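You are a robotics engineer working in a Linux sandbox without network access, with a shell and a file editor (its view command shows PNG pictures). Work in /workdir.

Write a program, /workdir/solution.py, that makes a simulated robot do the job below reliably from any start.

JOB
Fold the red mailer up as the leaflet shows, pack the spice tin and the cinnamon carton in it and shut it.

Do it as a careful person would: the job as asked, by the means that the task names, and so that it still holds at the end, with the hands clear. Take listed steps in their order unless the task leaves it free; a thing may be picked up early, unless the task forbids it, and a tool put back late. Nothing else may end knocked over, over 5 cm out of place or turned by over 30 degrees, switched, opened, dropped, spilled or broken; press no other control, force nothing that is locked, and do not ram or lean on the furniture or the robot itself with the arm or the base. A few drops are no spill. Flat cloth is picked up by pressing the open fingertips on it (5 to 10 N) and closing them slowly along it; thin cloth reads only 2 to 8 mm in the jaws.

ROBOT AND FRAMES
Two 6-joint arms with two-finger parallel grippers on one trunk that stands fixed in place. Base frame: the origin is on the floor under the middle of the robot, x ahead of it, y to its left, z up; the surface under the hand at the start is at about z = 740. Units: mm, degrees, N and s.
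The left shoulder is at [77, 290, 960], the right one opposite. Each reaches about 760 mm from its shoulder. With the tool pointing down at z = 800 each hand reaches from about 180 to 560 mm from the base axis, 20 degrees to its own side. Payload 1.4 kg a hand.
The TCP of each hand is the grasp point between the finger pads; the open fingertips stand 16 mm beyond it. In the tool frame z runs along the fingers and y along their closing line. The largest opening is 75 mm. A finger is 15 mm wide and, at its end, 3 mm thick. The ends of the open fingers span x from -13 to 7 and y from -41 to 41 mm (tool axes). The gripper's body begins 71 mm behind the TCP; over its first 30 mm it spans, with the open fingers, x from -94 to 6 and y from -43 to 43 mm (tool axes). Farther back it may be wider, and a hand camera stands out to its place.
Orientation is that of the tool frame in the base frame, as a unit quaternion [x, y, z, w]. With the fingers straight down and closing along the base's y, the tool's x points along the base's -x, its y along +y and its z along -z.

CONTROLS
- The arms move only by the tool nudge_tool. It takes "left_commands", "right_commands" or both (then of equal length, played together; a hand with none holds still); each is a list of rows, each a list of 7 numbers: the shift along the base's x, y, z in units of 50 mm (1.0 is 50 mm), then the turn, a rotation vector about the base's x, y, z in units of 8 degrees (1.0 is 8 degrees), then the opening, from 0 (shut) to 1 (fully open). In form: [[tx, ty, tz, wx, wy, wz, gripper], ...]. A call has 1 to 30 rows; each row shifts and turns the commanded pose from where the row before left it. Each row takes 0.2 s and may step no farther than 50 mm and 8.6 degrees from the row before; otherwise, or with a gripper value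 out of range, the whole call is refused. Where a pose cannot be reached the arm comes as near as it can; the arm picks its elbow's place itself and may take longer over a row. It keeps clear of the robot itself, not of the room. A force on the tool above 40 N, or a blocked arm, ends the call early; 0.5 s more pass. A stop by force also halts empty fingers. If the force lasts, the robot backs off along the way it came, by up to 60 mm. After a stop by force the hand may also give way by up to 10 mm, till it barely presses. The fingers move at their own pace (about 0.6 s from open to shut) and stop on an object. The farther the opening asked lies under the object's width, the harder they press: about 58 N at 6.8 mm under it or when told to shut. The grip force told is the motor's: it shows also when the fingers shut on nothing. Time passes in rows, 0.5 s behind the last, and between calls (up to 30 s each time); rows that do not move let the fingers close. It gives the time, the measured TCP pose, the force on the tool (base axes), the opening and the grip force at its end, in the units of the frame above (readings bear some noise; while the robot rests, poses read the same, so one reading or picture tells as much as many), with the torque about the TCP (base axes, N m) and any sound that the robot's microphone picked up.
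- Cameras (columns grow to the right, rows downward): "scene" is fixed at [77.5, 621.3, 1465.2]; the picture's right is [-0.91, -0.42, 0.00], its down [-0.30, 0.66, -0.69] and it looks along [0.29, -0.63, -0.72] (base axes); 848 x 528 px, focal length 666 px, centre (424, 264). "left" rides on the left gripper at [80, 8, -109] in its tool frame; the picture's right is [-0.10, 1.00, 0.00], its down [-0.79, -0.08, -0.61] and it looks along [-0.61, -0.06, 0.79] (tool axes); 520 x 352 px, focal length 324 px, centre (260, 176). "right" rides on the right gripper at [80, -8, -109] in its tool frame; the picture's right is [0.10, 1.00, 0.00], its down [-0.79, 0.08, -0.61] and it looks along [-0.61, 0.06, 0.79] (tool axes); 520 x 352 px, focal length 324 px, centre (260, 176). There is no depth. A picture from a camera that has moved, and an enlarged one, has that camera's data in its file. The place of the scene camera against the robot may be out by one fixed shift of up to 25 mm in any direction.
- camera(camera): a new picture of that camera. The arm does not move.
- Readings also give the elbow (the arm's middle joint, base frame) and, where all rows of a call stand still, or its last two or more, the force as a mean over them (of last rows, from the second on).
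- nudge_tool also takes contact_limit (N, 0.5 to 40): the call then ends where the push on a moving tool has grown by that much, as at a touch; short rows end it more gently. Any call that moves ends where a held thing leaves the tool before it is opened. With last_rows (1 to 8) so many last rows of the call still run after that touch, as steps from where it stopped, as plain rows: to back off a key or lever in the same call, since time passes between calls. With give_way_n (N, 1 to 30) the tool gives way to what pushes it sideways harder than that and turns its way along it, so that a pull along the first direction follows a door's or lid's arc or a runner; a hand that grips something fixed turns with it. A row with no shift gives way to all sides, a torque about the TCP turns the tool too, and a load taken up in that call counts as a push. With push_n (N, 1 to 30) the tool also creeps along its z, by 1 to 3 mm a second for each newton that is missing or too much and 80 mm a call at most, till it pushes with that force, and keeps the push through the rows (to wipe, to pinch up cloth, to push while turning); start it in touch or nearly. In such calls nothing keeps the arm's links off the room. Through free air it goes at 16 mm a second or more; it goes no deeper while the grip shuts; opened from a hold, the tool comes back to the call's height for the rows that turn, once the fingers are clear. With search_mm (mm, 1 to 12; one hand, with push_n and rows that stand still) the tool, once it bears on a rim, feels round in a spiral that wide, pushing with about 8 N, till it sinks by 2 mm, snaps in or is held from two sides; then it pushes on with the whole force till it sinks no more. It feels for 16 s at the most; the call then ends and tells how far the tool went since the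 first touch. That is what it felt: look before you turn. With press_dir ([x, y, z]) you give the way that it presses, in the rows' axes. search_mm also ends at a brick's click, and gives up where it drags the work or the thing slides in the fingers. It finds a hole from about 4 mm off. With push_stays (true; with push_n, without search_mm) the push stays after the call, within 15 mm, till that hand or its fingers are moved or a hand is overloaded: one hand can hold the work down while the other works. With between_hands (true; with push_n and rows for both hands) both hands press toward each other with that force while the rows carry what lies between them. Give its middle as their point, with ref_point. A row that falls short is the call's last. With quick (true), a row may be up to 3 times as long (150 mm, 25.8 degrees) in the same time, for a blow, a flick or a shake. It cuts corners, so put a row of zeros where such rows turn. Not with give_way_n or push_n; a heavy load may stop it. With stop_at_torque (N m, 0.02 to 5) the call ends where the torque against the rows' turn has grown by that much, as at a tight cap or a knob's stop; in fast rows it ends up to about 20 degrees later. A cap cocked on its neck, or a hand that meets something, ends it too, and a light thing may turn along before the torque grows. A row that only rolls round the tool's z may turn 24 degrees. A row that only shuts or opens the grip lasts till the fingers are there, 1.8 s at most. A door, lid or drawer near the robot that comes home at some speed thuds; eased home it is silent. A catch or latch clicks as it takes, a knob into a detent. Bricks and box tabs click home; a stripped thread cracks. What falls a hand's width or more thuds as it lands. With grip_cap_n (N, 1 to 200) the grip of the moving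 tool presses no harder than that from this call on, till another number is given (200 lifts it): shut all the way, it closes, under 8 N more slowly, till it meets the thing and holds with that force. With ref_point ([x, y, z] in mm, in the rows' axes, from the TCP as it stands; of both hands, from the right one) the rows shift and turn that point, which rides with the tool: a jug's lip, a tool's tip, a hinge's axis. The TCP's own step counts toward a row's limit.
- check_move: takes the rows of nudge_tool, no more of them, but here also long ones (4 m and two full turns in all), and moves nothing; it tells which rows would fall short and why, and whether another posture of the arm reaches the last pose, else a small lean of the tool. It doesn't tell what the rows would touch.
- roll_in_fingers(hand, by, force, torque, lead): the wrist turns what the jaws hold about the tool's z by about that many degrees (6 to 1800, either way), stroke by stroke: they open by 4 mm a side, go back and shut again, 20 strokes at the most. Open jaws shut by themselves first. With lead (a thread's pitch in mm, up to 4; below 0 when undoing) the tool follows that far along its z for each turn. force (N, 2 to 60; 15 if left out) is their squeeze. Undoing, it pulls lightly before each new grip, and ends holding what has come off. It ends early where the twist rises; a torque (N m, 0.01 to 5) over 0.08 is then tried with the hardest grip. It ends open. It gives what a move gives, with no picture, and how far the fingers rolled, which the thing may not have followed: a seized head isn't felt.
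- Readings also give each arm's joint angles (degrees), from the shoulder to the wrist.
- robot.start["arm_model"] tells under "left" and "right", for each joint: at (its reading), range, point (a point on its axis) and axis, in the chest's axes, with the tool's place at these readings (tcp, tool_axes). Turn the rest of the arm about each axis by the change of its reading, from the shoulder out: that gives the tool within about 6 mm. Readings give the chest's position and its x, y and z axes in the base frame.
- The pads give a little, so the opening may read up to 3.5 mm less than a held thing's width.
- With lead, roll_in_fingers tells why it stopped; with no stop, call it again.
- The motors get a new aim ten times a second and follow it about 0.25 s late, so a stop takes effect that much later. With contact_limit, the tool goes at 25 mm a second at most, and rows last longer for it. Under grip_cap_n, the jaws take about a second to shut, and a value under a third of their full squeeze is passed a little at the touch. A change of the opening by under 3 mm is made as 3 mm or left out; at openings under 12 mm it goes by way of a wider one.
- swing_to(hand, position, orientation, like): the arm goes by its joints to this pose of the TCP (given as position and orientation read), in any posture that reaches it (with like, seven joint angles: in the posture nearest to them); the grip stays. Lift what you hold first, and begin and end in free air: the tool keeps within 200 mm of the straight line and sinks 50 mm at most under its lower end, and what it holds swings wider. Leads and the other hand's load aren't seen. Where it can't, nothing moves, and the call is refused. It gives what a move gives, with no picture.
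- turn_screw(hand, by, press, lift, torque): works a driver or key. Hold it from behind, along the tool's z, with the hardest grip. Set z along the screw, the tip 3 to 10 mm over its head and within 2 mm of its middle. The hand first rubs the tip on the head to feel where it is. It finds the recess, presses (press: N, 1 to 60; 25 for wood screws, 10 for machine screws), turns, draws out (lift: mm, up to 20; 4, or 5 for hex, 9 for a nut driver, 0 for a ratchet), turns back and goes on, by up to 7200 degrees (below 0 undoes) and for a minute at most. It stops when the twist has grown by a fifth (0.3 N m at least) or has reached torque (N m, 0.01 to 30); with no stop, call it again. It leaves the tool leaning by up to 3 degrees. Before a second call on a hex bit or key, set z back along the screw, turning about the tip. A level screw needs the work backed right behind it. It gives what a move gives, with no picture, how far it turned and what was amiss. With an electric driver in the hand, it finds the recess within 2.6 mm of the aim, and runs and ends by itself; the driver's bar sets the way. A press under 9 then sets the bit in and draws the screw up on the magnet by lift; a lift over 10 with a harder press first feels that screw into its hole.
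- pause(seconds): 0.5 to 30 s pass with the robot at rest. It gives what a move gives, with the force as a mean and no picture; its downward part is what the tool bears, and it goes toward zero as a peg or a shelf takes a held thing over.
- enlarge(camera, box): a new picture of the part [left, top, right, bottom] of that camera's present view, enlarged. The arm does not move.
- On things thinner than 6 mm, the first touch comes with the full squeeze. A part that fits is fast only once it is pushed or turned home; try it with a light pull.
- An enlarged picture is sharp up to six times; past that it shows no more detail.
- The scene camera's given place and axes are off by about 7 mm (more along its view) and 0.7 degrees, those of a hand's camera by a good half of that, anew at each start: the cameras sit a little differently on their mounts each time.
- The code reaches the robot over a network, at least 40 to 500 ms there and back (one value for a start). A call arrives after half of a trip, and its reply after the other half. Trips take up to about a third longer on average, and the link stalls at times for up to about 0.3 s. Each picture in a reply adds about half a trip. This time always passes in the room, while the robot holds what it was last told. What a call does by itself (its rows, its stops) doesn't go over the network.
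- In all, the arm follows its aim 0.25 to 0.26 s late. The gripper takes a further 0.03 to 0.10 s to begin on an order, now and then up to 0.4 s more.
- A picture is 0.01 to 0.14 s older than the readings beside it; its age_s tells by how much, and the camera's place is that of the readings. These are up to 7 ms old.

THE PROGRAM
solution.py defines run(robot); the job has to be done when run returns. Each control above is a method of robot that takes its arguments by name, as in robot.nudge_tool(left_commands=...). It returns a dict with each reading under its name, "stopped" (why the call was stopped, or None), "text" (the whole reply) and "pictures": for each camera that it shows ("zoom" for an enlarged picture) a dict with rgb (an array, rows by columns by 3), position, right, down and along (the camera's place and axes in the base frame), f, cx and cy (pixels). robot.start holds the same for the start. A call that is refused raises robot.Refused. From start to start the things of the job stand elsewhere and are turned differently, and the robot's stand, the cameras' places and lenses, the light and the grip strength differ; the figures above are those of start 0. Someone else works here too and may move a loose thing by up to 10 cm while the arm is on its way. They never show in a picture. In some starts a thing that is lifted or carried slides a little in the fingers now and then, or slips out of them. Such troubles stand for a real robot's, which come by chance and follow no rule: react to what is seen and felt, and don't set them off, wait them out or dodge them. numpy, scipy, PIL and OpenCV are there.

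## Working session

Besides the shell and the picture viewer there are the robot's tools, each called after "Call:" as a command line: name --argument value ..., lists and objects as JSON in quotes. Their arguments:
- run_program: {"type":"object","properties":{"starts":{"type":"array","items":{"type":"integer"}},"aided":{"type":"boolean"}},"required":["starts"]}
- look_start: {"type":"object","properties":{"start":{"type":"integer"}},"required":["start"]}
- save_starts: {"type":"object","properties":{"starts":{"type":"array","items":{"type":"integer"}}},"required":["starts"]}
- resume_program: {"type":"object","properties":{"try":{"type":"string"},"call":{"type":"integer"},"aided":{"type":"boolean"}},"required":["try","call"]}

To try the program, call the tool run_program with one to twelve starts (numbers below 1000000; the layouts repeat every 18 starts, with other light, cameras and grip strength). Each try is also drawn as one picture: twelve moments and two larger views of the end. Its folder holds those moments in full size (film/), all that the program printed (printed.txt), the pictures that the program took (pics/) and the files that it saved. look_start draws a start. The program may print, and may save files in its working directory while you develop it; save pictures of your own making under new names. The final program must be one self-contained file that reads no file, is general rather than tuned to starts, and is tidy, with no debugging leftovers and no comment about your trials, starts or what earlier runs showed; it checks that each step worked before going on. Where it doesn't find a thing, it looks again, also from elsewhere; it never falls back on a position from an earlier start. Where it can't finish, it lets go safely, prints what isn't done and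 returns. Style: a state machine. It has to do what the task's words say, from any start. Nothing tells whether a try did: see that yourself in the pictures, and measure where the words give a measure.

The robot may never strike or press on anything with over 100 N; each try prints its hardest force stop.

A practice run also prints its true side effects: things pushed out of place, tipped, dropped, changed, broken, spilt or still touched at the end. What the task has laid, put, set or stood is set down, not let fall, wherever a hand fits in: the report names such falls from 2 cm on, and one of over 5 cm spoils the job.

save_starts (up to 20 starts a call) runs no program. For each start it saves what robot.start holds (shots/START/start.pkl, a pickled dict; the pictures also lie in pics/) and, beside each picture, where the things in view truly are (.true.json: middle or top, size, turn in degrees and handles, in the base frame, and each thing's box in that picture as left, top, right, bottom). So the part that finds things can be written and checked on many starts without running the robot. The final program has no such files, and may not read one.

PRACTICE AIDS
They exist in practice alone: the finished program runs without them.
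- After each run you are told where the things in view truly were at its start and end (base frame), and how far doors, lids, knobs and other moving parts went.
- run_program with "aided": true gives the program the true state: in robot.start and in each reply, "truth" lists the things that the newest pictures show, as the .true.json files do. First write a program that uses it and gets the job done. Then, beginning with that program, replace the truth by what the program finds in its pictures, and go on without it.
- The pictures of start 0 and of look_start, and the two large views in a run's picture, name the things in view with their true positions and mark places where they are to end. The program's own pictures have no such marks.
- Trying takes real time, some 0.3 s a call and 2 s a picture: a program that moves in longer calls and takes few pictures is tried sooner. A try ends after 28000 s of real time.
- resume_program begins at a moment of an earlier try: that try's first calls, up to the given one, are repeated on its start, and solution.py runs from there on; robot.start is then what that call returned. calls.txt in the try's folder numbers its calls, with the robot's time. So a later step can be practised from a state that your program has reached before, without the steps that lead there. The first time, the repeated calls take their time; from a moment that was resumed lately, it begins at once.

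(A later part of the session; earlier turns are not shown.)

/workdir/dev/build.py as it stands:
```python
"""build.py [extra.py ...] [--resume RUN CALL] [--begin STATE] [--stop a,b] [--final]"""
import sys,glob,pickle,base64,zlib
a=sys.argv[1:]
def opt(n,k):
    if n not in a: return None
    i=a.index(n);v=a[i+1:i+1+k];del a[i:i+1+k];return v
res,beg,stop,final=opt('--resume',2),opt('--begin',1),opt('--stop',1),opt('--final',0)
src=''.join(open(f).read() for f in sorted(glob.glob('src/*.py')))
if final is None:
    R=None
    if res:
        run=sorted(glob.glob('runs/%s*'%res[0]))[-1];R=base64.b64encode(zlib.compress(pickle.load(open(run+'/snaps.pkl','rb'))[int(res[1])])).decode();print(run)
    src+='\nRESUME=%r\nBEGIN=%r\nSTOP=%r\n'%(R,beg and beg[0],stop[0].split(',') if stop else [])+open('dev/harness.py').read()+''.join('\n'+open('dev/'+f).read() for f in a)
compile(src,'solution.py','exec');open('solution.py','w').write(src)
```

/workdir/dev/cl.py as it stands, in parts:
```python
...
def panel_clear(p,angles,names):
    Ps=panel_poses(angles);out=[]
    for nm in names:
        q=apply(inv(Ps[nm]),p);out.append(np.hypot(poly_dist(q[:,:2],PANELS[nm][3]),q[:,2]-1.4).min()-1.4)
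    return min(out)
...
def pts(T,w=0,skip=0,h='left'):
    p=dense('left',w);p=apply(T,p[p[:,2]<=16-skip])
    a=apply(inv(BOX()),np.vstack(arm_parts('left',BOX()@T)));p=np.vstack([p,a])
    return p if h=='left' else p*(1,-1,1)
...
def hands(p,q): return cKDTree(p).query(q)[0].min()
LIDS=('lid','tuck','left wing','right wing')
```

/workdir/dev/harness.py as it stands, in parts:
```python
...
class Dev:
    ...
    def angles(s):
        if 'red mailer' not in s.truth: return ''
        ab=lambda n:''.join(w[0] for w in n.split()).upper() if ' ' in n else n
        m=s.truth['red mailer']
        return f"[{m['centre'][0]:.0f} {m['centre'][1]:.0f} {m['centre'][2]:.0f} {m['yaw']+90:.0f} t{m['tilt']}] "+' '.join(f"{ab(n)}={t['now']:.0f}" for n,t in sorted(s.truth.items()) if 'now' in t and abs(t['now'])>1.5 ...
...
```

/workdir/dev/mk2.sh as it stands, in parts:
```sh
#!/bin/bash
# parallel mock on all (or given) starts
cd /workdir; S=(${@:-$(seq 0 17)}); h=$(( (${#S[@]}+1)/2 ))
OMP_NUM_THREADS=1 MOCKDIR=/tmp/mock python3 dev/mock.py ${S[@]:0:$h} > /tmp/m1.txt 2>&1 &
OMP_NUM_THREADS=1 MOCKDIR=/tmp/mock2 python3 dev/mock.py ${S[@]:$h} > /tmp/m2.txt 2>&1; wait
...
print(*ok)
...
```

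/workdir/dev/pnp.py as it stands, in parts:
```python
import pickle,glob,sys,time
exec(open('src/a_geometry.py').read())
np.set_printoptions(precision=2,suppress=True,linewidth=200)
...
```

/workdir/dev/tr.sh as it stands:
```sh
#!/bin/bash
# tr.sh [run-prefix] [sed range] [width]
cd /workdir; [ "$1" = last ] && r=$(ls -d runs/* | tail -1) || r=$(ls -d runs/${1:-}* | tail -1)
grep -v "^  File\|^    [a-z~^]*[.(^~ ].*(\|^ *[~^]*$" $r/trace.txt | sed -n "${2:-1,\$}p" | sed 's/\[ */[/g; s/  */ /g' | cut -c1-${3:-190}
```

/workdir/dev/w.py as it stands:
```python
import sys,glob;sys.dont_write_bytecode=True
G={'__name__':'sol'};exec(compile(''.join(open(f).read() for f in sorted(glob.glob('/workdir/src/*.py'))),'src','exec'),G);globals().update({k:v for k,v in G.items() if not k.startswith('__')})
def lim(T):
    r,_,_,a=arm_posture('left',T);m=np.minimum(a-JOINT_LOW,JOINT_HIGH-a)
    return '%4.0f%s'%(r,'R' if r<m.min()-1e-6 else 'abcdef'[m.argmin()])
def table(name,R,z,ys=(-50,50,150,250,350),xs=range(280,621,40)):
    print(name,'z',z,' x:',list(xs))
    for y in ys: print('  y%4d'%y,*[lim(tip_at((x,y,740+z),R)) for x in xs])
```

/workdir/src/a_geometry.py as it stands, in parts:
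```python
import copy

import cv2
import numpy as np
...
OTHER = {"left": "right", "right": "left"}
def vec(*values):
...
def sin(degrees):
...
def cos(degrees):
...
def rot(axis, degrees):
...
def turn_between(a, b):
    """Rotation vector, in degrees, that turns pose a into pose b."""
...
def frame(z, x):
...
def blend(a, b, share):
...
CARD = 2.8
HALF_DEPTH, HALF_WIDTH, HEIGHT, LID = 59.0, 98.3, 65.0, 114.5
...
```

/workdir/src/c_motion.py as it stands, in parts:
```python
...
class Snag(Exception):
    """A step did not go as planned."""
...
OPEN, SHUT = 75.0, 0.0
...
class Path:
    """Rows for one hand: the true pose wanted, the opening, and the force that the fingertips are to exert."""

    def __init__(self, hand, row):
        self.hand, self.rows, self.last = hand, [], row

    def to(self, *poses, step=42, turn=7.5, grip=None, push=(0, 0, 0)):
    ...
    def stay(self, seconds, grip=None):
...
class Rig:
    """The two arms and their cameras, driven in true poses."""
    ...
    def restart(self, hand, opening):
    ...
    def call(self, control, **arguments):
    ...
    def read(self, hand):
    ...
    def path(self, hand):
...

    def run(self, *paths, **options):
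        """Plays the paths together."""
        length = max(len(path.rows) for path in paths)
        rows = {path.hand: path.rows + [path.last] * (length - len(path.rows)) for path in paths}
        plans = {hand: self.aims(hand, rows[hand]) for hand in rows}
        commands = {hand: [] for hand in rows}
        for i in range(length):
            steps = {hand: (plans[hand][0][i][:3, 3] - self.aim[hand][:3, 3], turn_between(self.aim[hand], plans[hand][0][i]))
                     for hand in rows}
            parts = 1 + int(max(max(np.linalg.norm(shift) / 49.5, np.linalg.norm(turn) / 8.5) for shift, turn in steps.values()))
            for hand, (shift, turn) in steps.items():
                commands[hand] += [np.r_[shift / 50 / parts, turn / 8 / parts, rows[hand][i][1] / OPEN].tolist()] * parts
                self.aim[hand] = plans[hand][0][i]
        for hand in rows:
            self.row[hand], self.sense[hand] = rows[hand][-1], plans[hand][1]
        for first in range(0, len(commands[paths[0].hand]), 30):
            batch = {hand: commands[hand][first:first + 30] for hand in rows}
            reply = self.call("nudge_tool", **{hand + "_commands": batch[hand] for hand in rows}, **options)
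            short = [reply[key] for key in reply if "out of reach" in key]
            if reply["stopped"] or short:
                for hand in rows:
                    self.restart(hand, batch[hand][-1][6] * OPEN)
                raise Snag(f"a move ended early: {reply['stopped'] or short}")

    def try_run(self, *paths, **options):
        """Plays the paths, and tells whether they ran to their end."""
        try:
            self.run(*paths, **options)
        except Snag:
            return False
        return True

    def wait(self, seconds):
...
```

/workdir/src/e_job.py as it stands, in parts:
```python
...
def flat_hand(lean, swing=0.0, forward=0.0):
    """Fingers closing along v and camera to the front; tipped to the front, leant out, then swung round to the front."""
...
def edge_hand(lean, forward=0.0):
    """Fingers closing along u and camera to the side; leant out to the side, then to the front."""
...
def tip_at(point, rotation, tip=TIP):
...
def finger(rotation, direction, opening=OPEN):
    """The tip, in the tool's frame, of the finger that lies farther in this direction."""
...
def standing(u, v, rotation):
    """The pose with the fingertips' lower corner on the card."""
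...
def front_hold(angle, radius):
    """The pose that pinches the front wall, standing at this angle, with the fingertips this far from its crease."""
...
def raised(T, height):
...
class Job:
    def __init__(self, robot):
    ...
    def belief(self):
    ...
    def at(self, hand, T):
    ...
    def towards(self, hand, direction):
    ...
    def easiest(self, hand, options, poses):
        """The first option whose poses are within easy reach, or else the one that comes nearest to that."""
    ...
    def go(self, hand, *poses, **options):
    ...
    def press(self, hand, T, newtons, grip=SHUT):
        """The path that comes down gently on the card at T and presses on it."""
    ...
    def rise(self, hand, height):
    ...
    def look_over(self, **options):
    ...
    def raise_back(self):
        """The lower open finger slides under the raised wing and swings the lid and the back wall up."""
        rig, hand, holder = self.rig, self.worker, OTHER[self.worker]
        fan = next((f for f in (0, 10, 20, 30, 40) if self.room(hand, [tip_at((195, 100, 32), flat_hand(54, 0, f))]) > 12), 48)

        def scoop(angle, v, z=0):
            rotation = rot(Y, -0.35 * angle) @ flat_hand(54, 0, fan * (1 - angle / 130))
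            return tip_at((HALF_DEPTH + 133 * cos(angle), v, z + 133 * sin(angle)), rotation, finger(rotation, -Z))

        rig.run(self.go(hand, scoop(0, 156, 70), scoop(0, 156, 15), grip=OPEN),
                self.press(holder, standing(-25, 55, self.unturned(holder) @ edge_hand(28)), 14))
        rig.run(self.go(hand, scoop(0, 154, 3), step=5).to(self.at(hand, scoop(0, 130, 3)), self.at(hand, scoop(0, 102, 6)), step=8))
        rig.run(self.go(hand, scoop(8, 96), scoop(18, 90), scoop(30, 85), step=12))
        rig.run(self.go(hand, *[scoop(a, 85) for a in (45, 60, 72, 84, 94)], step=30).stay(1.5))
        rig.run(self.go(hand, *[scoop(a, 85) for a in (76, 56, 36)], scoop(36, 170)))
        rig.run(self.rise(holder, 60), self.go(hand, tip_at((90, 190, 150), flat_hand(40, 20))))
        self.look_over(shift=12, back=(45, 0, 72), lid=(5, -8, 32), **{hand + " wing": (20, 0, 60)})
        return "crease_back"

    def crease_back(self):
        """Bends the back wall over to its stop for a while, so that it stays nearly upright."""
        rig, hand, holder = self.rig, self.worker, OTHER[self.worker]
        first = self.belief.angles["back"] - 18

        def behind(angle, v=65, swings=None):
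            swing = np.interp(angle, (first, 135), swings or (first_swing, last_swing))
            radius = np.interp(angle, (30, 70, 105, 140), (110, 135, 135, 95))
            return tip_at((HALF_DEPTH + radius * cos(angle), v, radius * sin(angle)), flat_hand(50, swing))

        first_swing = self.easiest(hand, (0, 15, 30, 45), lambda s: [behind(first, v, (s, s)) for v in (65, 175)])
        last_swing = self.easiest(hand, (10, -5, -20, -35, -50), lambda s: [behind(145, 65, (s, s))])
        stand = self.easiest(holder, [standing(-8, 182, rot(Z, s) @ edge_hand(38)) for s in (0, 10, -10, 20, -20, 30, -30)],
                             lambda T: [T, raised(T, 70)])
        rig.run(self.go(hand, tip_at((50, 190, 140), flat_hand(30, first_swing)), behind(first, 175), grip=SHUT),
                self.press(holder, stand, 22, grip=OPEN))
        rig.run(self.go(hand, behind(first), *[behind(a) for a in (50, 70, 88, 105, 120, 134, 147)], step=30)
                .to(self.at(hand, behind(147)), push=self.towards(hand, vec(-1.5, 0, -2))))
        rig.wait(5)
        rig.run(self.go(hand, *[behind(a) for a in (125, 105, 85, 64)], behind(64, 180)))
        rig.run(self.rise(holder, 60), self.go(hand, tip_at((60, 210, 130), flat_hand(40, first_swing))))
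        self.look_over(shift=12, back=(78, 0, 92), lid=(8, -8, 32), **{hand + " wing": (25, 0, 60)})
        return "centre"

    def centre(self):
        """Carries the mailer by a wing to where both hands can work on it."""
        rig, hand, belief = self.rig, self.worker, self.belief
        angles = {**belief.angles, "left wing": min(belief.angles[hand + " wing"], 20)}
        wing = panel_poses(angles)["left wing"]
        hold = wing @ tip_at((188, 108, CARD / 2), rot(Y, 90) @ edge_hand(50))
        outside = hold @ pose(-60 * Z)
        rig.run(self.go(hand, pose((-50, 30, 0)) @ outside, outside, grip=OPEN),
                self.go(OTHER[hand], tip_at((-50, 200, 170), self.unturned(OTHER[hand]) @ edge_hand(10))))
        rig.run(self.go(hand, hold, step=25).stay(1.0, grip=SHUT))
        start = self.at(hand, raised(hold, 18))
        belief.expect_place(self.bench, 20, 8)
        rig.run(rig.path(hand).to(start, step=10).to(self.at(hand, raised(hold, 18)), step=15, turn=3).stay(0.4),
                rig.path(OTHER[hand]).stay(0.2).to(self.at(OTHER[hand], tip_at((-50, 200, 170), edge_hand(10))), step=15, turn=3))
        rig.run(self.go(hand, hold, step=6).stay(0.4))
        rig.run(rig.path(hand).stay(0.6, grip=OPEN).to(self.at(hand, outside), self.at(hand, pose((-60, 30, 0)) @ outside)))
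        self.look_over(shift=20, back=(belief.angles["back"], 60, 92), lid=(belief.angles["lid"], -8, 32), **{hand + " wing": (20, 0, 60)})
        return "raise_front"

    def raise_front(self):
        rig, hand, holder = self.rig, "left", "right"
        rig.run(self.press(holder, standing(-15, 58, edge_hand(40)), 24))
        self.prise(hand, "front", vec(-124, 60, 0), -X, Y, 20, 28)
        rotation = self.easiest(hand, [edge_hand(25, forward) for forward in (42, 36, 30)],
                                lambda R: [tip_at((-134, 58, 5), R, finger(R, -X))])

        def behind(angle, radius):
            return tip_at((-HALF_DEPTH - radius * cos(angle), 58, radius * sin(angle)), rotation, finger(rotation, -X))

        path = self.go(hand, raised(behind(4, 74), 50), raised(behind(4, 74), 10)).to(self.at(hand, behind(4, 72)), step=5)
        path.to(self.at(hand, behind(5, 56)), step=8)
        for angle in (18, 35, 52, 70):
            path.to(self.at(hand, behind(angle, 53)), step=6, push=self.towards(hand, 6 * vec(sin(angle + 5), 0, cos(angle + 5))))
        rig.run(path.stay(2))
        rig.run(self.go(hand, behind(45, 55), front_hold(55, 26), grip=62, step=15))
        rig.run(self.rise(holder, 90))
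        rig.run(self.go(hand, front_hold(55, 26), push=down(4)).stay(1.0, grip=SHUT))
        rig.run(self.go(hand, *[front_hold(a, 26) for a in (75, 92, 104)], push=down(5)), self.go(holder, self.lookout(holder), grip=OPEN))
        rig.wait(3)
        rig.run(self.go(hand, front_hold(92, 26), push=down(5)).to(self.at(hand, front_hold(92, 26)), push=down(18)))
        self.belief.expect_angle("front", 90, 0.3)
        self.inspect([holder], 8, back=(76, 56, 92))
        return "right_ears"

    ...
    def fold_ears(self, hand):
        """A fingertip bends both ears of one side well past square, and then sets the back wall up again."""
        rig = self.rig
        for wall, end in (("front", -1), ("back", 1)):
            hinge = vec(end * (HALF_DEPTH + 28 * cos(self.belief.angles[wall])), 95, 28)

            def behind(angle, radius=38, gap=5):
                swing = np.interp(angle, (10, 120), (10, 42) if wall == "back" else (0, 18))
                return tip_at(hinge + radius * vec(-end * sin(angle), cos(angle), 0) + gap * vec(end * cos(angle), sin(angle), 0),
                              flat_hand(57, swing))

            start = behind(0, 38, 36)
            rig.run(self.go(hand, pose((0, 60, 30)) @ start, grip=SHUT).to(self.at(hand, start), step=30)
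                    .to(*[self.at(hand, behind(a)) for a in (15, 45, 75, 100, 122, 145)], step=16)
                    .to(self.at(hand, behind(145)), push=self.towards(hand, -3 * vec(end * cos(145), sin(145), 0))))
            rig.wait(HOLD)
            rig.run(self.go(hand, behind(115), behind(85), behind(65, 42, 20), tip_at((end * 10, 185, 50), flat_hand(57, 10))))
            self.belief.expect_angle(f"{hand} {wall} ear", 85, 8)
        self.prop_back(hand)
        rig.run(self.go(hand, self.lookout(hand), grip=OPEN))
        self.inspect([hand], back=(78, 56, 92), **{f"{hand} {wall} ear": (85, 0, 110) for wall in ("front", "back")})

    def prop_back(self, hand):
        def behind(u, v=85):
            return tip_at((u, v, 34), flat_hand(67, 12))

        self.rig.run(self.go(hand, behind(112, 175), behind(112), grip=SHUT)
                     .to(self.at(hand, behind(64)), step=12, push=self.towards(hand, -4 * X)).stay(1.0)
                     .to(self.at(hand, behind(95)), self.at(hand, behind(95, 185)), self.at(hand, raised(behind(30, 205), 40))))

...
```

Call:
resume_program --try "027_start0" --call 58 --aided true

```text
start 0: the program ran to its end; ended at 319 s after 47 calls; force stops 0; side effects: parcel front is still touched; parcel right side is still touched; parcel right inner is still touched; parcel left inner is still touched; picture: runs/035_start0/film.png
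truly, at the start (base frame, mm): red mailer middle [329.0, -13.0, 741.0], turned -80.0 degrees; spice tin middle [394.0, 370.0, 750.0], turned -121.0 degrees; red mailer inside top [333.0, -12.0, 743.0], turned -80.0 degrees; cinnamon carton middle [460.0, -387.0, 750.0], turned -71.0 degrees; red mailer left outer wall middle [307.0, 116.0, 741.0], turned to -0.0 degrees (shut 90.0, open 0.0); red mailer left wall top middle [301.0, 152.0, 741.0], turned to 0.0 degrees (shut 90.0, open 0.0); red mailer left inner wall middle [295.0, 186.0, 741.0], turned to 0.0 degrees (shut 90.0, open 0.0); red mailer left back ear middle [398.0, 122.0, 741.0], turned to 0.0 degrees (shut 90.0, open 0.0); red mailer left front ear middle [220.0, 92.0, 741.0], turned to -0.0 degrees (shut 90.0, open 0.0); red mailer right outer wall middle [351.0, -142.0, 741.0], turned to -0.0 degrees (shut 90.0, open 0.0); red mailer right front ear middle [260.0, -148.0, 741.0], turned to -0.0 degrees (shut 90.0, open 0.0); red mailer right wall top middle [357.0, -177.0, 741.0], turned to 0.0 degrees (shut 90.0, open 0.0); red mailer right inner wall middle [363.0, -212.0, 741.0], turned to 0.0 degrees (shut 90.0, open 0.0); red mailer front wall middle [239.0, -28.0, 741.0], turned to 0.0 degrees (shut 90.0, open 0.0); red mailer back wall middle [420.0, 2.0, 741.0], turned to -0.0 degrees (shut 90.0, open 0.0); red mailer right back ear middle [438.0, -117.0, 741.0], turned to 0.0 degrees (shut 90.0, open 0.0)
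truly, at the end (base frame, mm): red mailer middle [407.0, -1.0, 742.0], turned -91.0 degrees; spice tin middle [394.0, 370.0, 750.0], turned -121.0 degrees; red mailer inside top [411.0, -1.0, 743.0], turned -91.0 degrees; red mailer right front ear middle [374.0, -92.0, 773.0], turned to 96.9 degrees (shut 90.0, open 0.0); red mailer right inner wall middle [406.0, -78.0, 783.0], turned to 96.0 degrees (shut 90.0, open 0.0); red mailer right outer wall middle [406.0, -99.0, 775.0], turned to 90.5 degrees (shut 90.0, open 0.0); red mailer right wall top middle [406.0, -96.0, 809.0], turned to 54.4 degrees (shut 90.0, open 0.0); red mailer left front ear middle [377.0, 94.0, 772.0], turned to 90.0 degrees (shut 90.0, open 0.0); red mailer front wall middle [349.0, 0.0, 774.0], turned to 91.4 degrees (shut 90.0, open 0.0); red mailer right back ear middle [445.0, -95.0, 777.0], turned to 93.1 degrees (shut 90.0, open 0.0); red mailer left outer wall middle [409.0, 122.0, 763.0], turned to 39.8 degrees (shut 90.0, open 0.0); red mailer left inner wall middle [410.0, 124.0, 809.0], turned to 71.9 degrees (shut 90.0, open 0.0); red mailer left back ear middle [449.0, 98.0, 777.0], turned to 79.7 degrees (shut 90.0, open 0.0); red mailer left wall top middle [410.0, 148.0, 787.0], turned to 31.5 degrees (shut 90.0, open 0.0); red mailer back wall middle [473.0, -2.0, 774.0], turned to 79.0 degrees (shut 90.0, open 0.0); red mailer right lid wing middle [491.0, -113.0, 862.0], turned to -6.8 degrees (shut 90.0, open 0.0)
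truly, parts that move: red mailer left outer wall turns from 90 (shut) to 0 (open) degrees: -0 at the start, -0 to 90.5 on the way, 39.8 at the end; red mailer left wall top turns from 90 (shut) to 0 (open) degrees: 0 at the start, 0 to 64.4 on the way, 31.5 at the end; red mailer left inner wall turns from 90 (shut) to 0 (open) degrees: 0 at the start, -0.1 to 124.5 on the way, 71.9 at the end; red mailer left back ear turns from 90 (shut) to 0 (open) degrees: 0 at the start, -0.7 to 138.2 on the way, 79.7 at the end; red mailer left front ear turns from 90 (shut) to 0 (open) degrees: -0 at the start, -0 to 158.3 on the way, 90 at the end; red mailer right outer wall turns from 90 (shut) to 0 (open) degrees: -0 at the start, -0 to 90.5 on the way, 90.5 at the end; red mailer right front ear turns from 90 (shut) to 0 (open) degrees: -0 at the start, -0 to 156.3 on the way, 96.9 at the end; red mailer right wall top turns from 90 (shut) to 0 (open) degrees: 0 at the start, -0.5 to 64.4 on the way, 54.4 at the end
<run_path>.Snag: a move ended early: stopped in row 5 (right hand): the held thing left the tool; the commanded pose is now the measured one in ['step', 'right_wall', 'roll_wall', 'run']
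```

```bash
cd /workdir; dev/tr.sh last '1,$' 220 | sed 's/LLW=2. //; s/RLW=-7//'
```

```text
--- exp @58
 59 0.0 camera right 
 fit 0.75/73 [402.3 -2.2 -1.3] f=90 b=74 l=-2 lw=22
--- right_ears @59
 60 142.7 fold_ears r:[-40 -64 26] lag[7 -3 2] F[2 -2 0] w0 [403 1 742 -1 t0] BW=75 FW=89 RFE=154 
 61 168.4 pause [403 1 742 -1 t0] BW=75 FW=89 RFE=156 
 62 170.2 fold_ears r:[-9 -184 50] lag[-1 -1 0] F[0 1 -2] w0 [403 1 742 -1 t0] BW=75 FW=89 RFE=94 
 63 174.5 fold_ears r:[47 -66 33] lag[-6 -1 -5] F[-1 -2 3] w0 [403 1 741 -1 t0] BW=61 FW=89 RBE=150 RFE=94 
 64 200.2 pause [403 1 741 0 t0] BW=61 FW=89 RBE=150 RFE=94 
 65 202.4 fold_ears r:[13 -187 53] lag[-3 2 -3] F[-1 1 2] w0 [403 1 742 0 t0] BW=61 FW=89 RBE=90 RFE=94 
 66 207.6 prop_back r:[32 -205 71] lag[-2 0 3] F[2 0 -1] w0 [402 0 742 -1 t0] BW=79 FW=89 RBE=90 RFE=94 
 67 211.5 fold_ears r:[-39 -176 166] lag[-1 1 -1] F[5 2 1] w75 [402 0 742 -1 t0] BW=79 FW=89 RBE=90 RFE=94 
 68 0.0 camera right 
 fit 0.75/106 [400. -3.4 -1. ] f=90 b=78 l=-3 lw=22 rfe=84 rbe=79
--- left_ears @68
 69 217.3 hold_front r:[-59 -61 24] lag[1 3 2] F[-4 -3 22] w2 [403 1 742 0 t0] BW=78 FW=90 RBE=90 RFE=94 
 70 220.3 release_front l:[-68 55 107] lag[-2 1 -1] F[-1 0 -1] w40 [403 1 741 0 t0] BW=78 FW=91 RBE=90 RFE=94 
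 71 226.7 fold_ears l:[-38 64 25] lag[5 3 3] F[3 0 -1] w0 [403 1 741 -1 t0] BW=78 FW=91 LFE=158 RBE=90 RFE=94 
 72 231.4 pause [403 1 741 -1 t0] BW=78 FW=91 LFE=158 RBE=90 RFE=94 
 73 233.2 fold_ears l:[-8 184 50] lag[-2 1 0] F[-2 -1 1] w0 [403 1 741 -1 t0] BW=78 FW=91 LFE=92 RBE=90 RFE=94 
 74 237.6 fold_ears l:[47 66 34] lag[-8 1 -6] F[-2 2 4] w0 [403 1 741 -1 t0] BW=62 FW=92 LBE=138 LFE=92 RBE=90 RFE=94 
 75 242.3 pause [403 1 741 -1 t0] BW=62 FW=92 LBE=138 LFE=92 RBE=90 RFE=94 
 76 244.6 fold_ears l:[13 183 50] lag[-3 2 0] F[-1 -1 1] w0 [403 1 741 -1 t0] BW=62 FW=92 LBE=80 LFE=92 RBE=90 RFE=94 
 77 249.8 prop_back l:[29 204 72] lag[1 1 2] F[4 4 -4] w0 [403 1 741 0 t0] BW=79 FW=92 LBE=80 LFE=92 RBE=90 RFE=94 
 78 253.8 fold_ears l:[-40 175 164] lag[0 0 1] F[4 -2 1] w74 [403 1 741 0 t0] BW=79 FW=92 LBE=80 LFE=92 RBE=90 RFE=94 
 79 0.0 camera left 
 fit 0.75/100 [403.2 -6.9 0. ] f=91 b=80 l=-2 lfe=84 lbe=82 lw=22 rfe=84 rbe=89
--- left_wall @79
 80 258.9 roll_wall l:[-23 244 12] lag[1 0 0] F[0 0 2] w0 r:[-61 -60 32] lag[-1 1 1] F[2 2 1] w2 [403 0 757 0 t9] BW=79 FW=92 LBE=80 LFE=92 RBE=90 RFE=94  ROW=9
 81 260.4 roll_wall l:[-19 207 10] lag[-3 -4 2] F[-2 2 3] w0 [404 -2 757 -1 t9] BW=78 FW=92 LBE=80 LFE=92 LOW=2 RBE=90 RFE=94  ROW=9
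 82 262.8 roll_wall r:[-62 -57 24] lag[0 4 2] F[-1 -4 18] w2 [404 -2 741 -1 t0] BW=78 FW=92 LBE=80 LFE=92 LIW=7 LOW=13 LWT=8 RBE=90 RFE=94 
 83 265.1 roll_wall l:[-22 169 77] lag[0 4 -2] F[3 3 -2] w0 [404 -2 741 -1 t0] BW=78 FW=92 LBE=80 LFE=92 LIW=6 LOW=44 LWT=7 RBE=90 RFE=94 
 84 267.3 roll_wall l:[-24 110 86] lag[2 3 -3] F[4 2 -3] w58 [404 -2 741 -1 t0] BW=76 FW=92 LBE=90 LFE=92 LIW=6 LOW=90 LWT=8 RBE=90 RFE=94 
 85 269.2 roll_wall l:[-24 83 72] lag[2 0 3] F[0 6 5] w58 [404 -2 741 -1 t0] BW=76 FW=92 LBE=93 LFE=92 LIW=13 LOW=90 LWT=36 RBE=90 RFE=94 
 86 271.4 roll_wall l:[-24 80 51] lag[2 -5 4] F[-1 2 1] w58 [404 -2 741 -1 t0] BW=76 FW=92 LBE=99 LFE=92 LIW=31 LOW=90 LWT=64 RBE=90 RFE=94 
 87 273.7 roll_wall l:[-22 80 37] lag[0 -2 2] F[-2 3 5] w46 [404 -2 741 -1 t0] BW=76 FW=91 LBE=95 LFE=92 LIW=76 LOW=90 LWT=52 RBE=90 RFE=94 
 88 275.4 roll_wall l:[-21 85 35] lag[-1 0 -7] F[-4 5 7] w30 [404 -2 741 -1 t0] BW=77 FW=91 LBE=92 LFE=92 LIW=104 LOW=90 LWT=44 RBE=90 RFE=94 
 89 278.0 roll_wall l:[-21 95 35] lag[-1 -1 -11] F[0 -3 5] w11 [404 -2 741 -1 t0] BW=78 FW=91 LBE=90 LFE=90 LIW=124 LOW=90 LWT=49 RBE=90 RFE=94 
 90 279.8 roll_wall l:[-22 95 34] lag[0 0 -8] F[-5 3 17] w9 [404 -2 741 -1 t0] BW=79 FW=91 LBE=90 LFE=90 LIW=124 LOW=90 LWT=53 RBE=90 RFE=94 
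 91 281.6 roll_wall l:[-22 96 34] lag[0 1 -7] F[-2 6 17] w10 [405 -2 741 -1 t0] BW=80 FW=91 LBE=90 LFE=90 LIW=123 LOW=90 LWT=56 RBE=90 RFE=94 
 92 283.3 roll_wall l:[-22 98 34] lag[0 0 -6] F[-4 7 15] w14 [405 -2 741 -1 t0] BW=81 FW=91 LBE=90 LFE=90 LIW=122 LOW=90 LWT=58 RBE=90 RFE=94 
 93 284.9 roll_wall l:[-21 98 34] lag[-1 1 -5] F[-1 8 15] w16 [405 -2 741 -1 t0] BW=81 FW=91 LBE=90 LFE=90 LIW=121 LOW=90 LWT=59 RBE=90 RFE=94 
 94 288.1 roll_wall l:[-22 98 113] lag[0 -2 -3] F[-4 2 -2] w36 [405 -2 741 -1 t0] BW=79 FW=92 LBE=80 LFE=90 LIW=72 LOW=52 LWT=32 RBE=90 RFE=94 
--- right_wall @94
 95 295.0 hold_front l:[-59 60 26] lag[0 -2 0] F[-1 2 20] w2 [405 -2 742 -1 t0] BW=79 FW=92 LBE=80 LFE=90 LIW=73 LOW=39 LWT=32 RBE=90 RFE=93 
 96 297.9 release_front r:[-63 -55 104] lag[1 1 2] F[1 0 -3] w40 [405 -2 741 -1 t0] BW=78 FW=92 LBE=80 LFE=90 LIW=73 LOW=39 LWT=32 RBE=90 RFE=93 
 97 302.1 roll_wall l:[-57 64 34] lag[-1 -1 -2] F[1 -1 2] w2 r:[-24 -244 11] lag[2 0 1] F[-1 -1 2] w0 [405 0 757 -1 t9] BW=78 FW=92 LBE=80 LFE=90 LIW=72 LOW=39 LWT=32 RBE=90 RFE=93 
 98 303.7 roll_wall r:[-21 -205 11] lag[-1 2 1] F[1 -1 2] w0 [405 0 757 -1 t9] BW=78 FW=92 LBE=80 LFE=90 LIW=72 LOW=39 LWT=32 RBE=90 RFE=93 
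 99 306.0 roll_wall l:[-58 60 27] lag[0 -2 -1] F[-4 4 19] w2 [406 -1 741 -1 t0] BW=78 FW=92 LBE=80 LFE=90 LIW=72 LOW=40 LWT=32 RBE=90 RFE=93 RIW=7  ROW=13 RWT=8
100 308.4 roll_wall r:[-22 -170 78] lag[0 -2 -3] F[4 -4 -4] w0 [406 -1 741 -1 t0] BW=78 FW=92 LBE=80 LFE=90 LIW=72 LOW=40 LWT=32 RBE=90 RFE=93 RIW=6  ROW=43 RWT=8
101 310.5 roll_wall r:[-25 -110 85] lag[3 -3 -2] F[2 -2 -1] w58 [406 -1 741 -1 t0] BW=78 FW=92 LBE=80 LFE=90 LIW=72 LOW=40 LWT=32 RBE=90 RFE=93 RIW=6  ROW=90 RWT=6
102 312.5 roll_wall r:[-26 -83 73] lag[4 0 2] F[0 -3 4] w58 [407 -1 741 -1 t0] BW=78 FW=92 LBE=80 LFE=90 LIW=72 LOW=40 LWT=32 RBE=92 RFE=93 RIW=13  ROW=90 RWT=36
103 314.6 roll_wall r:[-25 -79 54] lag[3 4 1] F[-1 -3 2] w58 [407 -1 741 -1 t0] BW=78 FW=92 LBE=80 LFE=90 LIW=72 LOW=40 LWT=32 RBE=96 RFE=93 RIW=29  ROW=90 RWT=64
104 316.4 roll_wall r:[-22 -79 41] lag[0 1 -2] F[-3 -3 5] w46 [407 -1 741 -1 t0] BW=78 FW=91 LBE=80 LFE=90 LIW=72 LOW=40 LWT=32 RBE=96 RFE=94 RIW=62  ROW=90 RWT=62
105 318.9 roll_wall r:[-21 -85 37] lag[-1 0 -8] F[-1 -1 1] w29 <stopped:stopped in row 5 (right hand): the held thing left the tool; the commanded > <stopped in row 5 (right hand):the held thing left the tool; the comman
Traceback (most recent call last):
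<run_path>.Snag: a move ended early: stopped in row 5 (right hand): the held thing left the tool; the commanded pose is now the measured one
--- end @105
```

```bash
cd /workdir; for r in runs/*/; do f=$r/trace.txt; [ -f $f ] && grep -H "BW=1[3-9][0-9]" $f | sed 's/\[ */[/g; s/  */ /g' | cut -c6-200; done | head -30; cat runs/035_start0/printed.txt | head; ls runs/035_start0/film
```

```text
023_start0//trace.txt: 25 59.1 crease_back l:[-10 60 59] lag[-10 5 -8] F[1 2 6] w0 [329 -12 742 10 t0] BW=138 LBE=-3 LLW=24 lid=9 RBE=-4 RLW=-7
023_start0//trace.txt: 26 64.9 pause [329 -12 742 10 t0] BW=140 LBE=-7 LLW=24 lid=7 RBE=-7 RLW=-7
023_start0//trace.txt: 27 67.8 crease_back l:[116 179 115] lag[0 1 3] F[-2 0 -1] w0 [329 -12 742 10 t0] BW=140 LLW=24 RLW=-7
023_start13//trace.txt: 49 100.7 crease_back r:[-8 -59 58] lag[-12 -6 -7] F[2 -1 3] w0 [333 37 742 -13 t0] BW=138 LBE=-3 lid=7 RBE=-3 RLW=23
023_start13//trace.txt: 50 106.3 pause [332 37 742 -13 t0] BW=138 LBE=-6 lid=6 RBE=-6 RLW=23
023_start13//trace.txt: 51 109.1 crease_back r:[118 -178 117] lag[-2 -2 1] F[3 0 -1] w0 [332 37 742 -13 t0] BW=138 RLW=23
023_start13//trace.txt: 52 111.3 crease_back l:[-8 179 64] lag[0 0 1] F[0 0 -1] w75 r:[62 -208 129] lag[-2 -2 1] F[3 0 0] w0 [332 37 742 -13 t0] BW=138 RLW=23
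023_start13//trace.txt: 53 114.8 look_over l:[-51 138 149] lag[1 2 1] F[0 0 -1] w75 r:[-49 -140 150] lag[-1 0 0] F[1 1 -1] w75 [332 37 742 -13 t0] BW=138 RLW=23
023_start13//trace.txt: 56 118.0 centre l:[-51 200 169] lag[1 0 1] F[0 0 -2] w75 r:[72 -149 169] lag[-1 -1 1] F[-5 -2 -1] w75 [332 37 742 -13 t0] BW=138 RLW=23
<run_path>.Snag: a move ended early: stopped in row 5 (right hand): the held thing left the tool; the commanded pose is now the measured one in ['step', 'right_wall', 'roll_wall', 'run']
00_135s.png
01_143s.png
02_168s.png
03_200s.png
04_212s.png
05_227s.png
06_242s.png
07_259s.png
08_274s.png
09_288s.png
10_304s.png
11_319s.png
```

View /workdir/runs/035_start0/film.png

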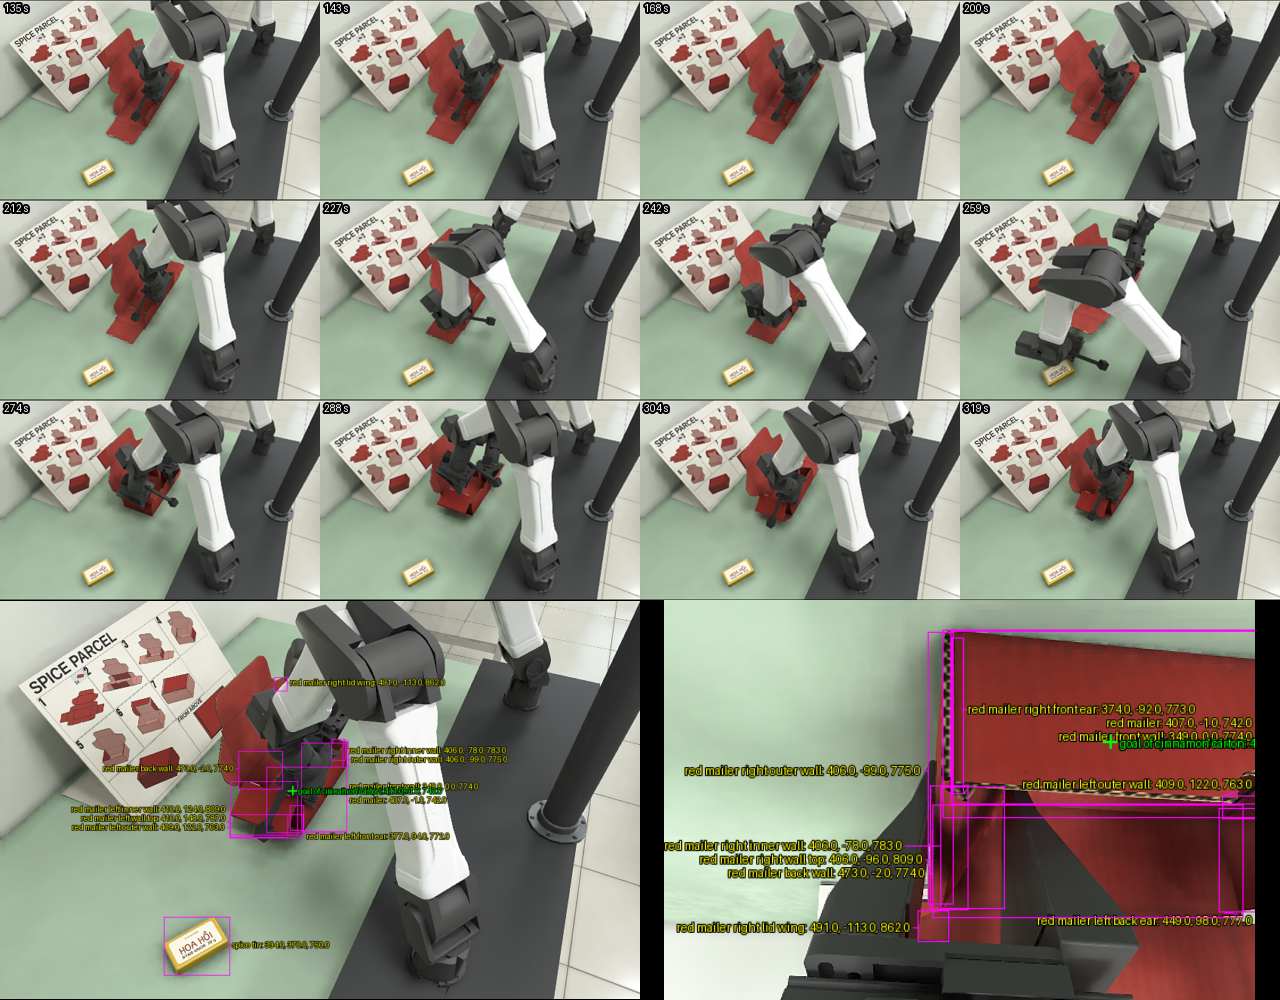

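```bash
cd /workdir; cat > dev/x4.py <<'EOF'
def exp(self):
    rig=self.rig;hand=self.worker
    def behind(angle,radius):
        return tip_at((HALF_DEPTH + radius * cos(angle), 65, radius * sin(angle)), flat_hand(50, 10))
    for a,r,n in((150,85,4),(156,80,7),(162,80,10),(168,80,14)):
        rig.run(self.go(hand,behind(a,r),step=10,push=self.towards(hand,n*vec(-sin(a),0,cos(a)))).stay(1))
    rig.wait(4)
    rig.run(self.go(hand,*[behind(a,r) for a,r in((150,90),(125,110),(105,130),(85,135),(70,135))]))
    rig.wait(2)
Job.exp=exp
EOF
python3 - <<'EOF'
import pickle
d=pickle.load(open('/workdir/runs/023_start0/snaps.pkl','rb'));print(list(d))
EOF
cat > dev/x5.py <<'EOF'
_w=Rig.wait
def w(self,s):
    Rig.wait=_w
    exp(DEV.job);raise Snag('done')
Rig.wait=w
EOF
python3 dev/build.py x4.py x5.py --resume 023_start0 23
```

```text
[0, 4, 14, 23, 31, 39, 58, 71, 80]
runs/023_start0
```

Call:
resume_program --try "023_start0" --call 23 --aided true

```text
start 0: the program ran to its end; ended at 64 s after 5 calls; force stops 0; side effects: parcel lid is still touched; parcel right inner is still touched; picture: runs/036_start0/film.png
truly, at the start (base frame, mm): red mailer middle [329.0, -13.0, 741.0], turned -80.0 degrees; spice tin middle [394.0, 370.0, 750.0], turned -121.0 degrees; red mailer inside top [333.0, -12.0, 743.0], turned -80.0 degrees; cinnamon carton middle [460.0, -387.0, 750.0], turned -71.0 degrees; red mailer left outer wall middle [307.0, 116.0, 741.0], turned to -0.0 degrees (shut 90.0, open 0.0); red mailer left wall top middle [301.0, 152.0, 741.0], turned to 0.0 degrees (shut 90.0, open 0.0); red mailer left inner wall middle [295.0, 186.0, 741.0], turned to 0.0 degrees (shut 90.0, open 0.0); red mailer left back ear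 middle [398.0, 122.0, 741.0], turned to 0.0 degrees (shut 90.0, open 0.0); red mailer left front ear middle [220.0, 92.0, 741.0], turned to -0.0 degrees (shut 90.0, open 0.0); red mailer right outer wall middle [351.0, -142.0, 741.0], turned to -0.0 degrees (shut 90.0, open 0.0); red mailer right front ear middle [260.0, -148.0, 741.0], turned to -0.0 degrees (shut 90.0, open 0.0); red mailer right wall top middle [357.0, -177.0, 741.0], turned to 0.0 degrees (shut 90.0, open 0.0); red mailer right inner wall middle [363.0, -212.0, 741.0], turned to 0.0 degrees (shut 90.0, open 0.0); red mailer front wall middle [239.0, -28.0, 741.0], turned to 0.0 degrees (shut 90.0, open 0.0); red mailer back wall middle [420.0, 2.0, 741.0], turned to -0.0 degrees (shut 90.0, open 0.0); red mailer right back ear middle [438.0, -117.0, 741.0], turned to 0.0 degrees (shut 90.0, open 0.0)
truly, at the end (base frame, mm): red mailer middle [329.0, -12.0, 742.0], turned -80.0 degrees; spice tin middle [394.0, 370.0, 750.0], turned -121.0 degrees; red mailer inside top [333.0, -12.0, 743.0], turned -80.0 degrees; red mailer right inner wall middle [363.0, -211.0, 741.0], turned to 0.9 degrees (shut 90.0, open 0.0); red mailer right wall top middle [357.0, -177.0, 741.0], turned to -0.8 degrees (shut 90.0, open 0.0); red mailer right outer wall middle [351.0, -141.0, 742.0], turned to -0.0 degrees (shut 90.0, open 0.0); red mailer left lid wing middle [261.0, 87.0, 795.0], turned to 24.0 degrees (shut 90.0, open 0.0); red mailer left back ear middle [347.0, 112.0, 766.0], turned to -18.3 degrees (shut 90.0, open 0.0); red mailer lid middle [284.0, -20.0, 804.0], turned to 9.6 degrees (shut 90.0, open 0.0); red mailer right back ear middle [387.0, -124.0, 766.0], turned to -18.3 degrees (shut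 90.0, open 0.0); red mailer left outer wall middle [307.0, 117.0, 742.0], turned to 0.1 degrees (shut 90.0, open 0.0); red mailer back wall middle [361.0, -7.0, 760.0], turned to 144.6 degrees (shut 90.0, open 0.0); red mailer right lid wing middle [303.0, -129.0, 807.0], turned to -6.2 degrees (shut 90.0, open 0.0); red mailer right front ear middle [260.0, -147.0, 742.0], turned to 1.2 degrees (shut 90.0, open 0.0); red mailer left wall top middle [301.0, 152.0, 742.0], turned to 0.1 degrees (shut 90.0, open 0.0); red mailer left front ear middle [220.0, 92.0, 742.0], turned to 0.0 degrees (shut 90.0, open 0.0)
truly, parts that move: red mailer left outer wall turns from 90 (shut) to 0 (open) degrees: -0 at the start, -0 to 0.1 on the way, 0.1 at the end; red mailer left wall top turns from 90 (shut) to 0 (open) degrees: 0 at the start, 0 to 0.1 on the way, 0.1 at the end; red mailer left inner wall turns from 90 (shut) to 0 (open) degrees: 0 at the start, 0 to 0 on the way, -0 at the end; red mailer left back ear turns from 90 (shut) to 0 (open) degrees: 0 at the start, -18.3 to 0.1 on the way, -18.3 at the end; red mailer left front ear turns from 90 (shut) to 0 (open) degrees: -0 at the start, -0 to -0 on the way, 0 at the end; red mailer right outer wall turns from 90 (shut) to 0 (open) degrees: -0 at the start, -0 to 0.1 on the way, -0 at the end; red mailer right front ear turns from 90 (shut) to 0 (open) degrees: -0 at the start, -0 to 1.2 on the way, 1.2 at the end; red mailer right wall top turns from 90 (shut) to 0 (open) degrees: 0 at the start, -0.9 to 0 on the way, -0.8 at the end
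<run_path>.Snag: a move ended early: ["row 1 (row 1: the arm would meet the robot's body; short by 23.0 mm and 3.0 degrees)"] in ['step', 'crease_back', 'w', 'exp', 'run']
```

```bash
cd /workdir; dev/tr.sh last '1,$' 220
```

```text
--- crease_back @23
 24 53.9 crease_back l:[164 171 30] lag[0 4 2] F[-6 -1 1] w0 r:[-9 -181 4] lag[1 3 1] F[0 0 21] w75 [332 -12 742 9 t0] BW=36 LLW=16
 25 58.4 crease_back l:[-10 60 59] lag[-11 5 -8] F[1 2 5] w0 [329 -12 742 10 t0] BW=138 LBE=-3 LLW=24 lid=9 RBE=-3 RLW=-6
 26 60.6 exp l:[-8 58 54] lag[-7 7 -12] F[1 1 6] w0 [329 -12 742 10 t0] BW=140 LBE=-9 LLW=24 lid=8 RBE=-9 RLW=-6
 27 62.5 exp l:[-9 56 47] lag[-5 9 -15] F[1 -1 10] w0 [329 -12 742 10 t0] BW=144 LBE=-16 LLW=24 lid=10 RBE=-16 RLW=-6
 28 63.5 exp l:[-9 56 47] lag[-8 9 -22] F[1 -1 9] w0 <left hand out of reach, approached as far as the arm can:row 1 (row 1: the arm would meet the robot's body; short by 23.0 mm and 3.0> [329 -12 742 10 t0] BW=145 LBE=-
Traceback (most recent call last):
<run_path>.Snag: a move ended early: ["row 1 (row 1: the arm would meet the robot's body; short by 23.0 mm and 3.0 degrees)"]
--- end @28
```

```bash
cd /workdir; python3 - <<'EOF'
p='src/c_motion.py';s=open(p).read()
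a=s.index("    def run(self, *paths, **options):");b=s.index("    def try_run(")
s=s[:a]+'''    def run(self, *paths, carrying=False, **options):
        """Plays the paths together. Card that springs out of the jaws is no reason to stop; a lost load is."""
        length = max(len(path.rows) for path in paths)
        rows = {path.hand: path.rows + [path.last] * (length - len(path.rows)) for path in paths}
        commands, numbers = self.commands(rows)
        for first in range(0, len(numbers), 30):
            reply = self.call("nudge_tool", **{hand + "_commands": commands[hand][first:first + 30] for hand in rows}, **options)
            trouble = reply["stopped"] or next((str(reply[key]) for key in reply if "out of reach" in key), None)
            if not trouble:
                continue
            row = re.search(r"row (\\d+)", trouble)
            number = numbers[min(first + (int(row[1]) - 1 if row else 0), len(numbers) - 1)]
            for hand in rows:
                self.restart(hand, rows[hand][number][1])
            if carrying or "held thing" not in trouble:
                raise Snag(f"a move ended early: {trouble}")
            return self.run(*[Path(hand, rows[hand][-1], rows[hand][number:]) for hand in rows], **options)

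    def commands(self, rows):
        """The rows of nudge_tool for each hand, and for each of them the number of the path's row that it belongs to."""
        plans = {hand: self.aims(hand, rows[hand]) for hand in rows}
        commands, numbers = {hand: [] for hand in rows}, []
        for number, aims in enumerate(zip(*[plan[0] for plan in plans.values()])):
            steps = {hand: (aim[:3, 3] - self.aim[hand][:3, 3], turn_between(self.aim[hand], aim)) for hand, aim in zip(rows, aims)}
            parts = 1 + int(max(max(np.linalg.norm(shift) / 49.5, np.linalg.norm(turn) / 8.5) for shift, turn in steps.values()))
            for hand, (shift, turn) in steps.items():
                commands[hand] += [np.r_[shift / 50 / parts, turn / 8 / parts, rows[hand][number][1] / OPEN].tolist()] * parts
            numbers += [number] * parts
            self.aim.update(zip(rows, aims))
        for hand in rows:
            self.row[hand], self.sense[hand] = rows[hand][-1], plans[hand][1]
        return commands, numbers

'''+s[b:]
s=s.replace('''    def __init__(self, hand, row):
        self.hand, self.rows, self.last = hand, [], row''','''    def __init__(self, hand, last, rows=()):
        self.hand, self.last, self.rows = hand, last, list(rows)''')
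open(p,'w').write(s)
p='src/a_geometry.py';s=open(p).read()
s=s.replace("import copy\n","import copy\nimport re\n");open(p,'w').write(s)
p='src/e_job.py';s=open(p).read()
a=s.index("    def crease_back(self):");b=s.index("    def centre(self):")
s=s[:a]+'''    def bend_back(self, most, newtons, seconds):
        """A fingertip behind the lid bends the back wall over the floor for a while; it springs back by about two fifths."""
        rig, hand, holder = self.rig, self.worker, OTHER[self.worker]
        first = self.belief.angles["back"] - 18

        def behind(angle, v=65, swings=None):
            swing = np.interp(angle, (first, 135), swings or (first_swing, last_swing))
            radius = np.interp(angle, (30, 70, 100, 135), (110, 125, 125, 78))
            return tip_at((HALF_DEPTH + radius * cos(angle), v, radius * sin(angle)), flat_hand(50, swing))

        first_swing = self.easiest(hand, (0, 15, 30, 45), lambda s: [behind(first, v, (s, s)) for v in (65, 175)])
        last_swing = self.easiest(hand, (0, -15, -30, -45), lambda s: [behind(most + 12, 65, (s, s))])
        stand = self.easiest(holder, [standing(-8, 188, rot(Z, s) @ edge_hand(38)) for s in (0, 10, -10, 20, -20, 30, -30)],
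                             lambda T: [T, raised(T, 70)])
        rig.run(self.go(hand, tip_at((50, 190, 140), flat_hand(30, first_swing)), behind(first, 175), grip=SHUT),
                self.press(holder, stand, 22, grip=OPEN))
        rig.run(self.go(hand, *[behind(a) for a in np.linspace(first, most - 12, 7)], step=30)
                .to(self.at(hand, behind(most)), push=self.towards(hand, newtons * vec(-sin(most), 0, cos(most)))))
        rig.wait(seconds)
        rig.run(self.go(hand, *[behind(a) for a in (most - 20, 105, 85, 64)], behind(64, 180)))
        rig.run(self.rise(holder, 60), self.go(hand, tip_at((60, 210, 130), flat_hand(40, first_swing))))
        self.look_over(shift=12, back=(0.57 * most, 0, 96), lid=(5, -8, 32), **{hand + " wing": (25, 0, 60)})

    def stand_back(self):
        self.bend_back(140, 1, 1)
        return "centre"

    def crease_back(self):
        """The side walls only roll over the back ears if the back wall stands all but upright by itself."""
        self.bend_back(158, 14, 15)
        return "raise_front"

'''+s[b:]
s=s.replace('''**{hand + " wing": (20, 0, 60)})
        return "crease_back"''','''**{hand + " wing": (20, 0, 60)})
        return "stand_back"''')
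s=s.replace('''**{hand + " wing": (20, 0, 60)})
        return "raise_front"''','''**{hand + " wing": (20, 0, 60)})
        return "crease_back"''')
s=s.replace("back=(76, 56, 92)","back=(84, 56, 96)").replace("back=(78, 56, 92), **{f","back=(84, 56, 96), **{f").replace("behind(64)), step=12","behind(60)), step=12")
open(p,'w').write(s)
EOF
python3 dev/build.py --stop right_ears; dev/mk2.sh;  python3 dev/build.py --resume 023_start0 39 --begin crease_back
```

```text
0:154s 1:157s 2:157s 3:153s 4:172s 5:157s 6:156s 7:156s 8:157s 9:155s 10:158s 11:164s 12:164s 13:190s 14:158s 15:155s 16:162s 17:157s
prise_wing/prise/try_run left reach 0:7@11 (1)
centre left lid 0:0@35 2:0@35 3:0@35 4:0@43 8:0@33 (9)
crease_back/bend_back left lid 0:0@41 2:0@43 3:0@41 4:0@50 8:0@43 (9)
raise_front right lid 5:0@63 9:0@63 11:0@68 12:0@68 13:0@80 (18)
raise_front/prise hands 8:16@56 9:16@56 10:17@56 16:17@56 0:18@56 (18)
raise_front/prise/try_run hands 8:18@54 9:18@54 10:19@54 16:19@54 0:20@54 (18)
raise_front/prise/try_run left lid 3:0@54 7:0@54 8:0@54 9:0@54 10:0@54 (18)
raise_back right cinnamon carton 1:4@16 9:5@16 6:8@16 (3)
centre right lid 1:0@35 5:0@33 6:0@35 7:0@33 9:0@35 (9)
crease_back/bend_back right lid 1:0@43 5:0@41 6:0@43 7:0@43 9:0@43 (9)
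raise_back left spice tin 3:2@16 4:5@25 10:7@16 (3)
prise_wing/prise/try_run right reach 17:10@9 9:12@11 (2)
stand_back/bend_back left plate 16:9@27 10:11@24 (2)
stand_back/bend_back/look_over left plate 16:6@29 (1)
centre left plate 16:4@33 (1)
prise_wing/prise right reach 17:11@6 (1)
runs/023_start0
```

```bash
cd /workdir; cat > dev/a9.py <<'EOF'
exec(open('/workdir/dev/cl.py').read())
for b in (78,88):
  for w in(0,24):
    A={'back':b,'left wing':w,'lid':2}
    f=lambda T,o=0:round(panel_clear(pts(T,o),A,LIDS))
    S=standing(-15,58,edge_hand(40));L=tip_at((-40,175,165),edge_hand(0))
    print(b,w,'stand',f(S),f(raised(S,70)),f(raised(S,90)),'to lookout',[f(blend(raised(S,90),L,s),75) for s in(0.1,.3,.6,1)],'from',[f(blend(raised(S,70),L,s),o) for s,o in((.3,0),(.6,30))])
    up=rot(np.cross(Z,Y),20)@frame(-Z,Y)
    print('   prise',[f(tip_at(vec(-124+69,60,CARD),rot(np.cross(-X,Z),a)@up,finger(up,X,70)+4*X),70) for a in(0,10,20,28)],'hold',f(front_hold(104,26)),f(raised(front_hold(92,26),80),40))
EOF
python3 dev/a9.py
```

```text
78 0 stand 45 55 59 to lookout [44, 52, 67, 79] from [70, 86]
   prise [103, 90, 71, 51] hold 62 100
78 24 stand 31 37 42 to lookout [29, 34, 50, 69] from [48, 68]
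   prise [97, 84, 71, 51] hold 47 86
88 0 stand 32 32 32 to lookout [17, 22, 29, 40] from [39, 47]
   prise [92, 72, 43, 13] hold 35 70
88 24 stand 14 12 18 to lookout [4, 13, 24, 40] from [27, 43]
   prise [83, 70, 43, 13] hold 30 62
```

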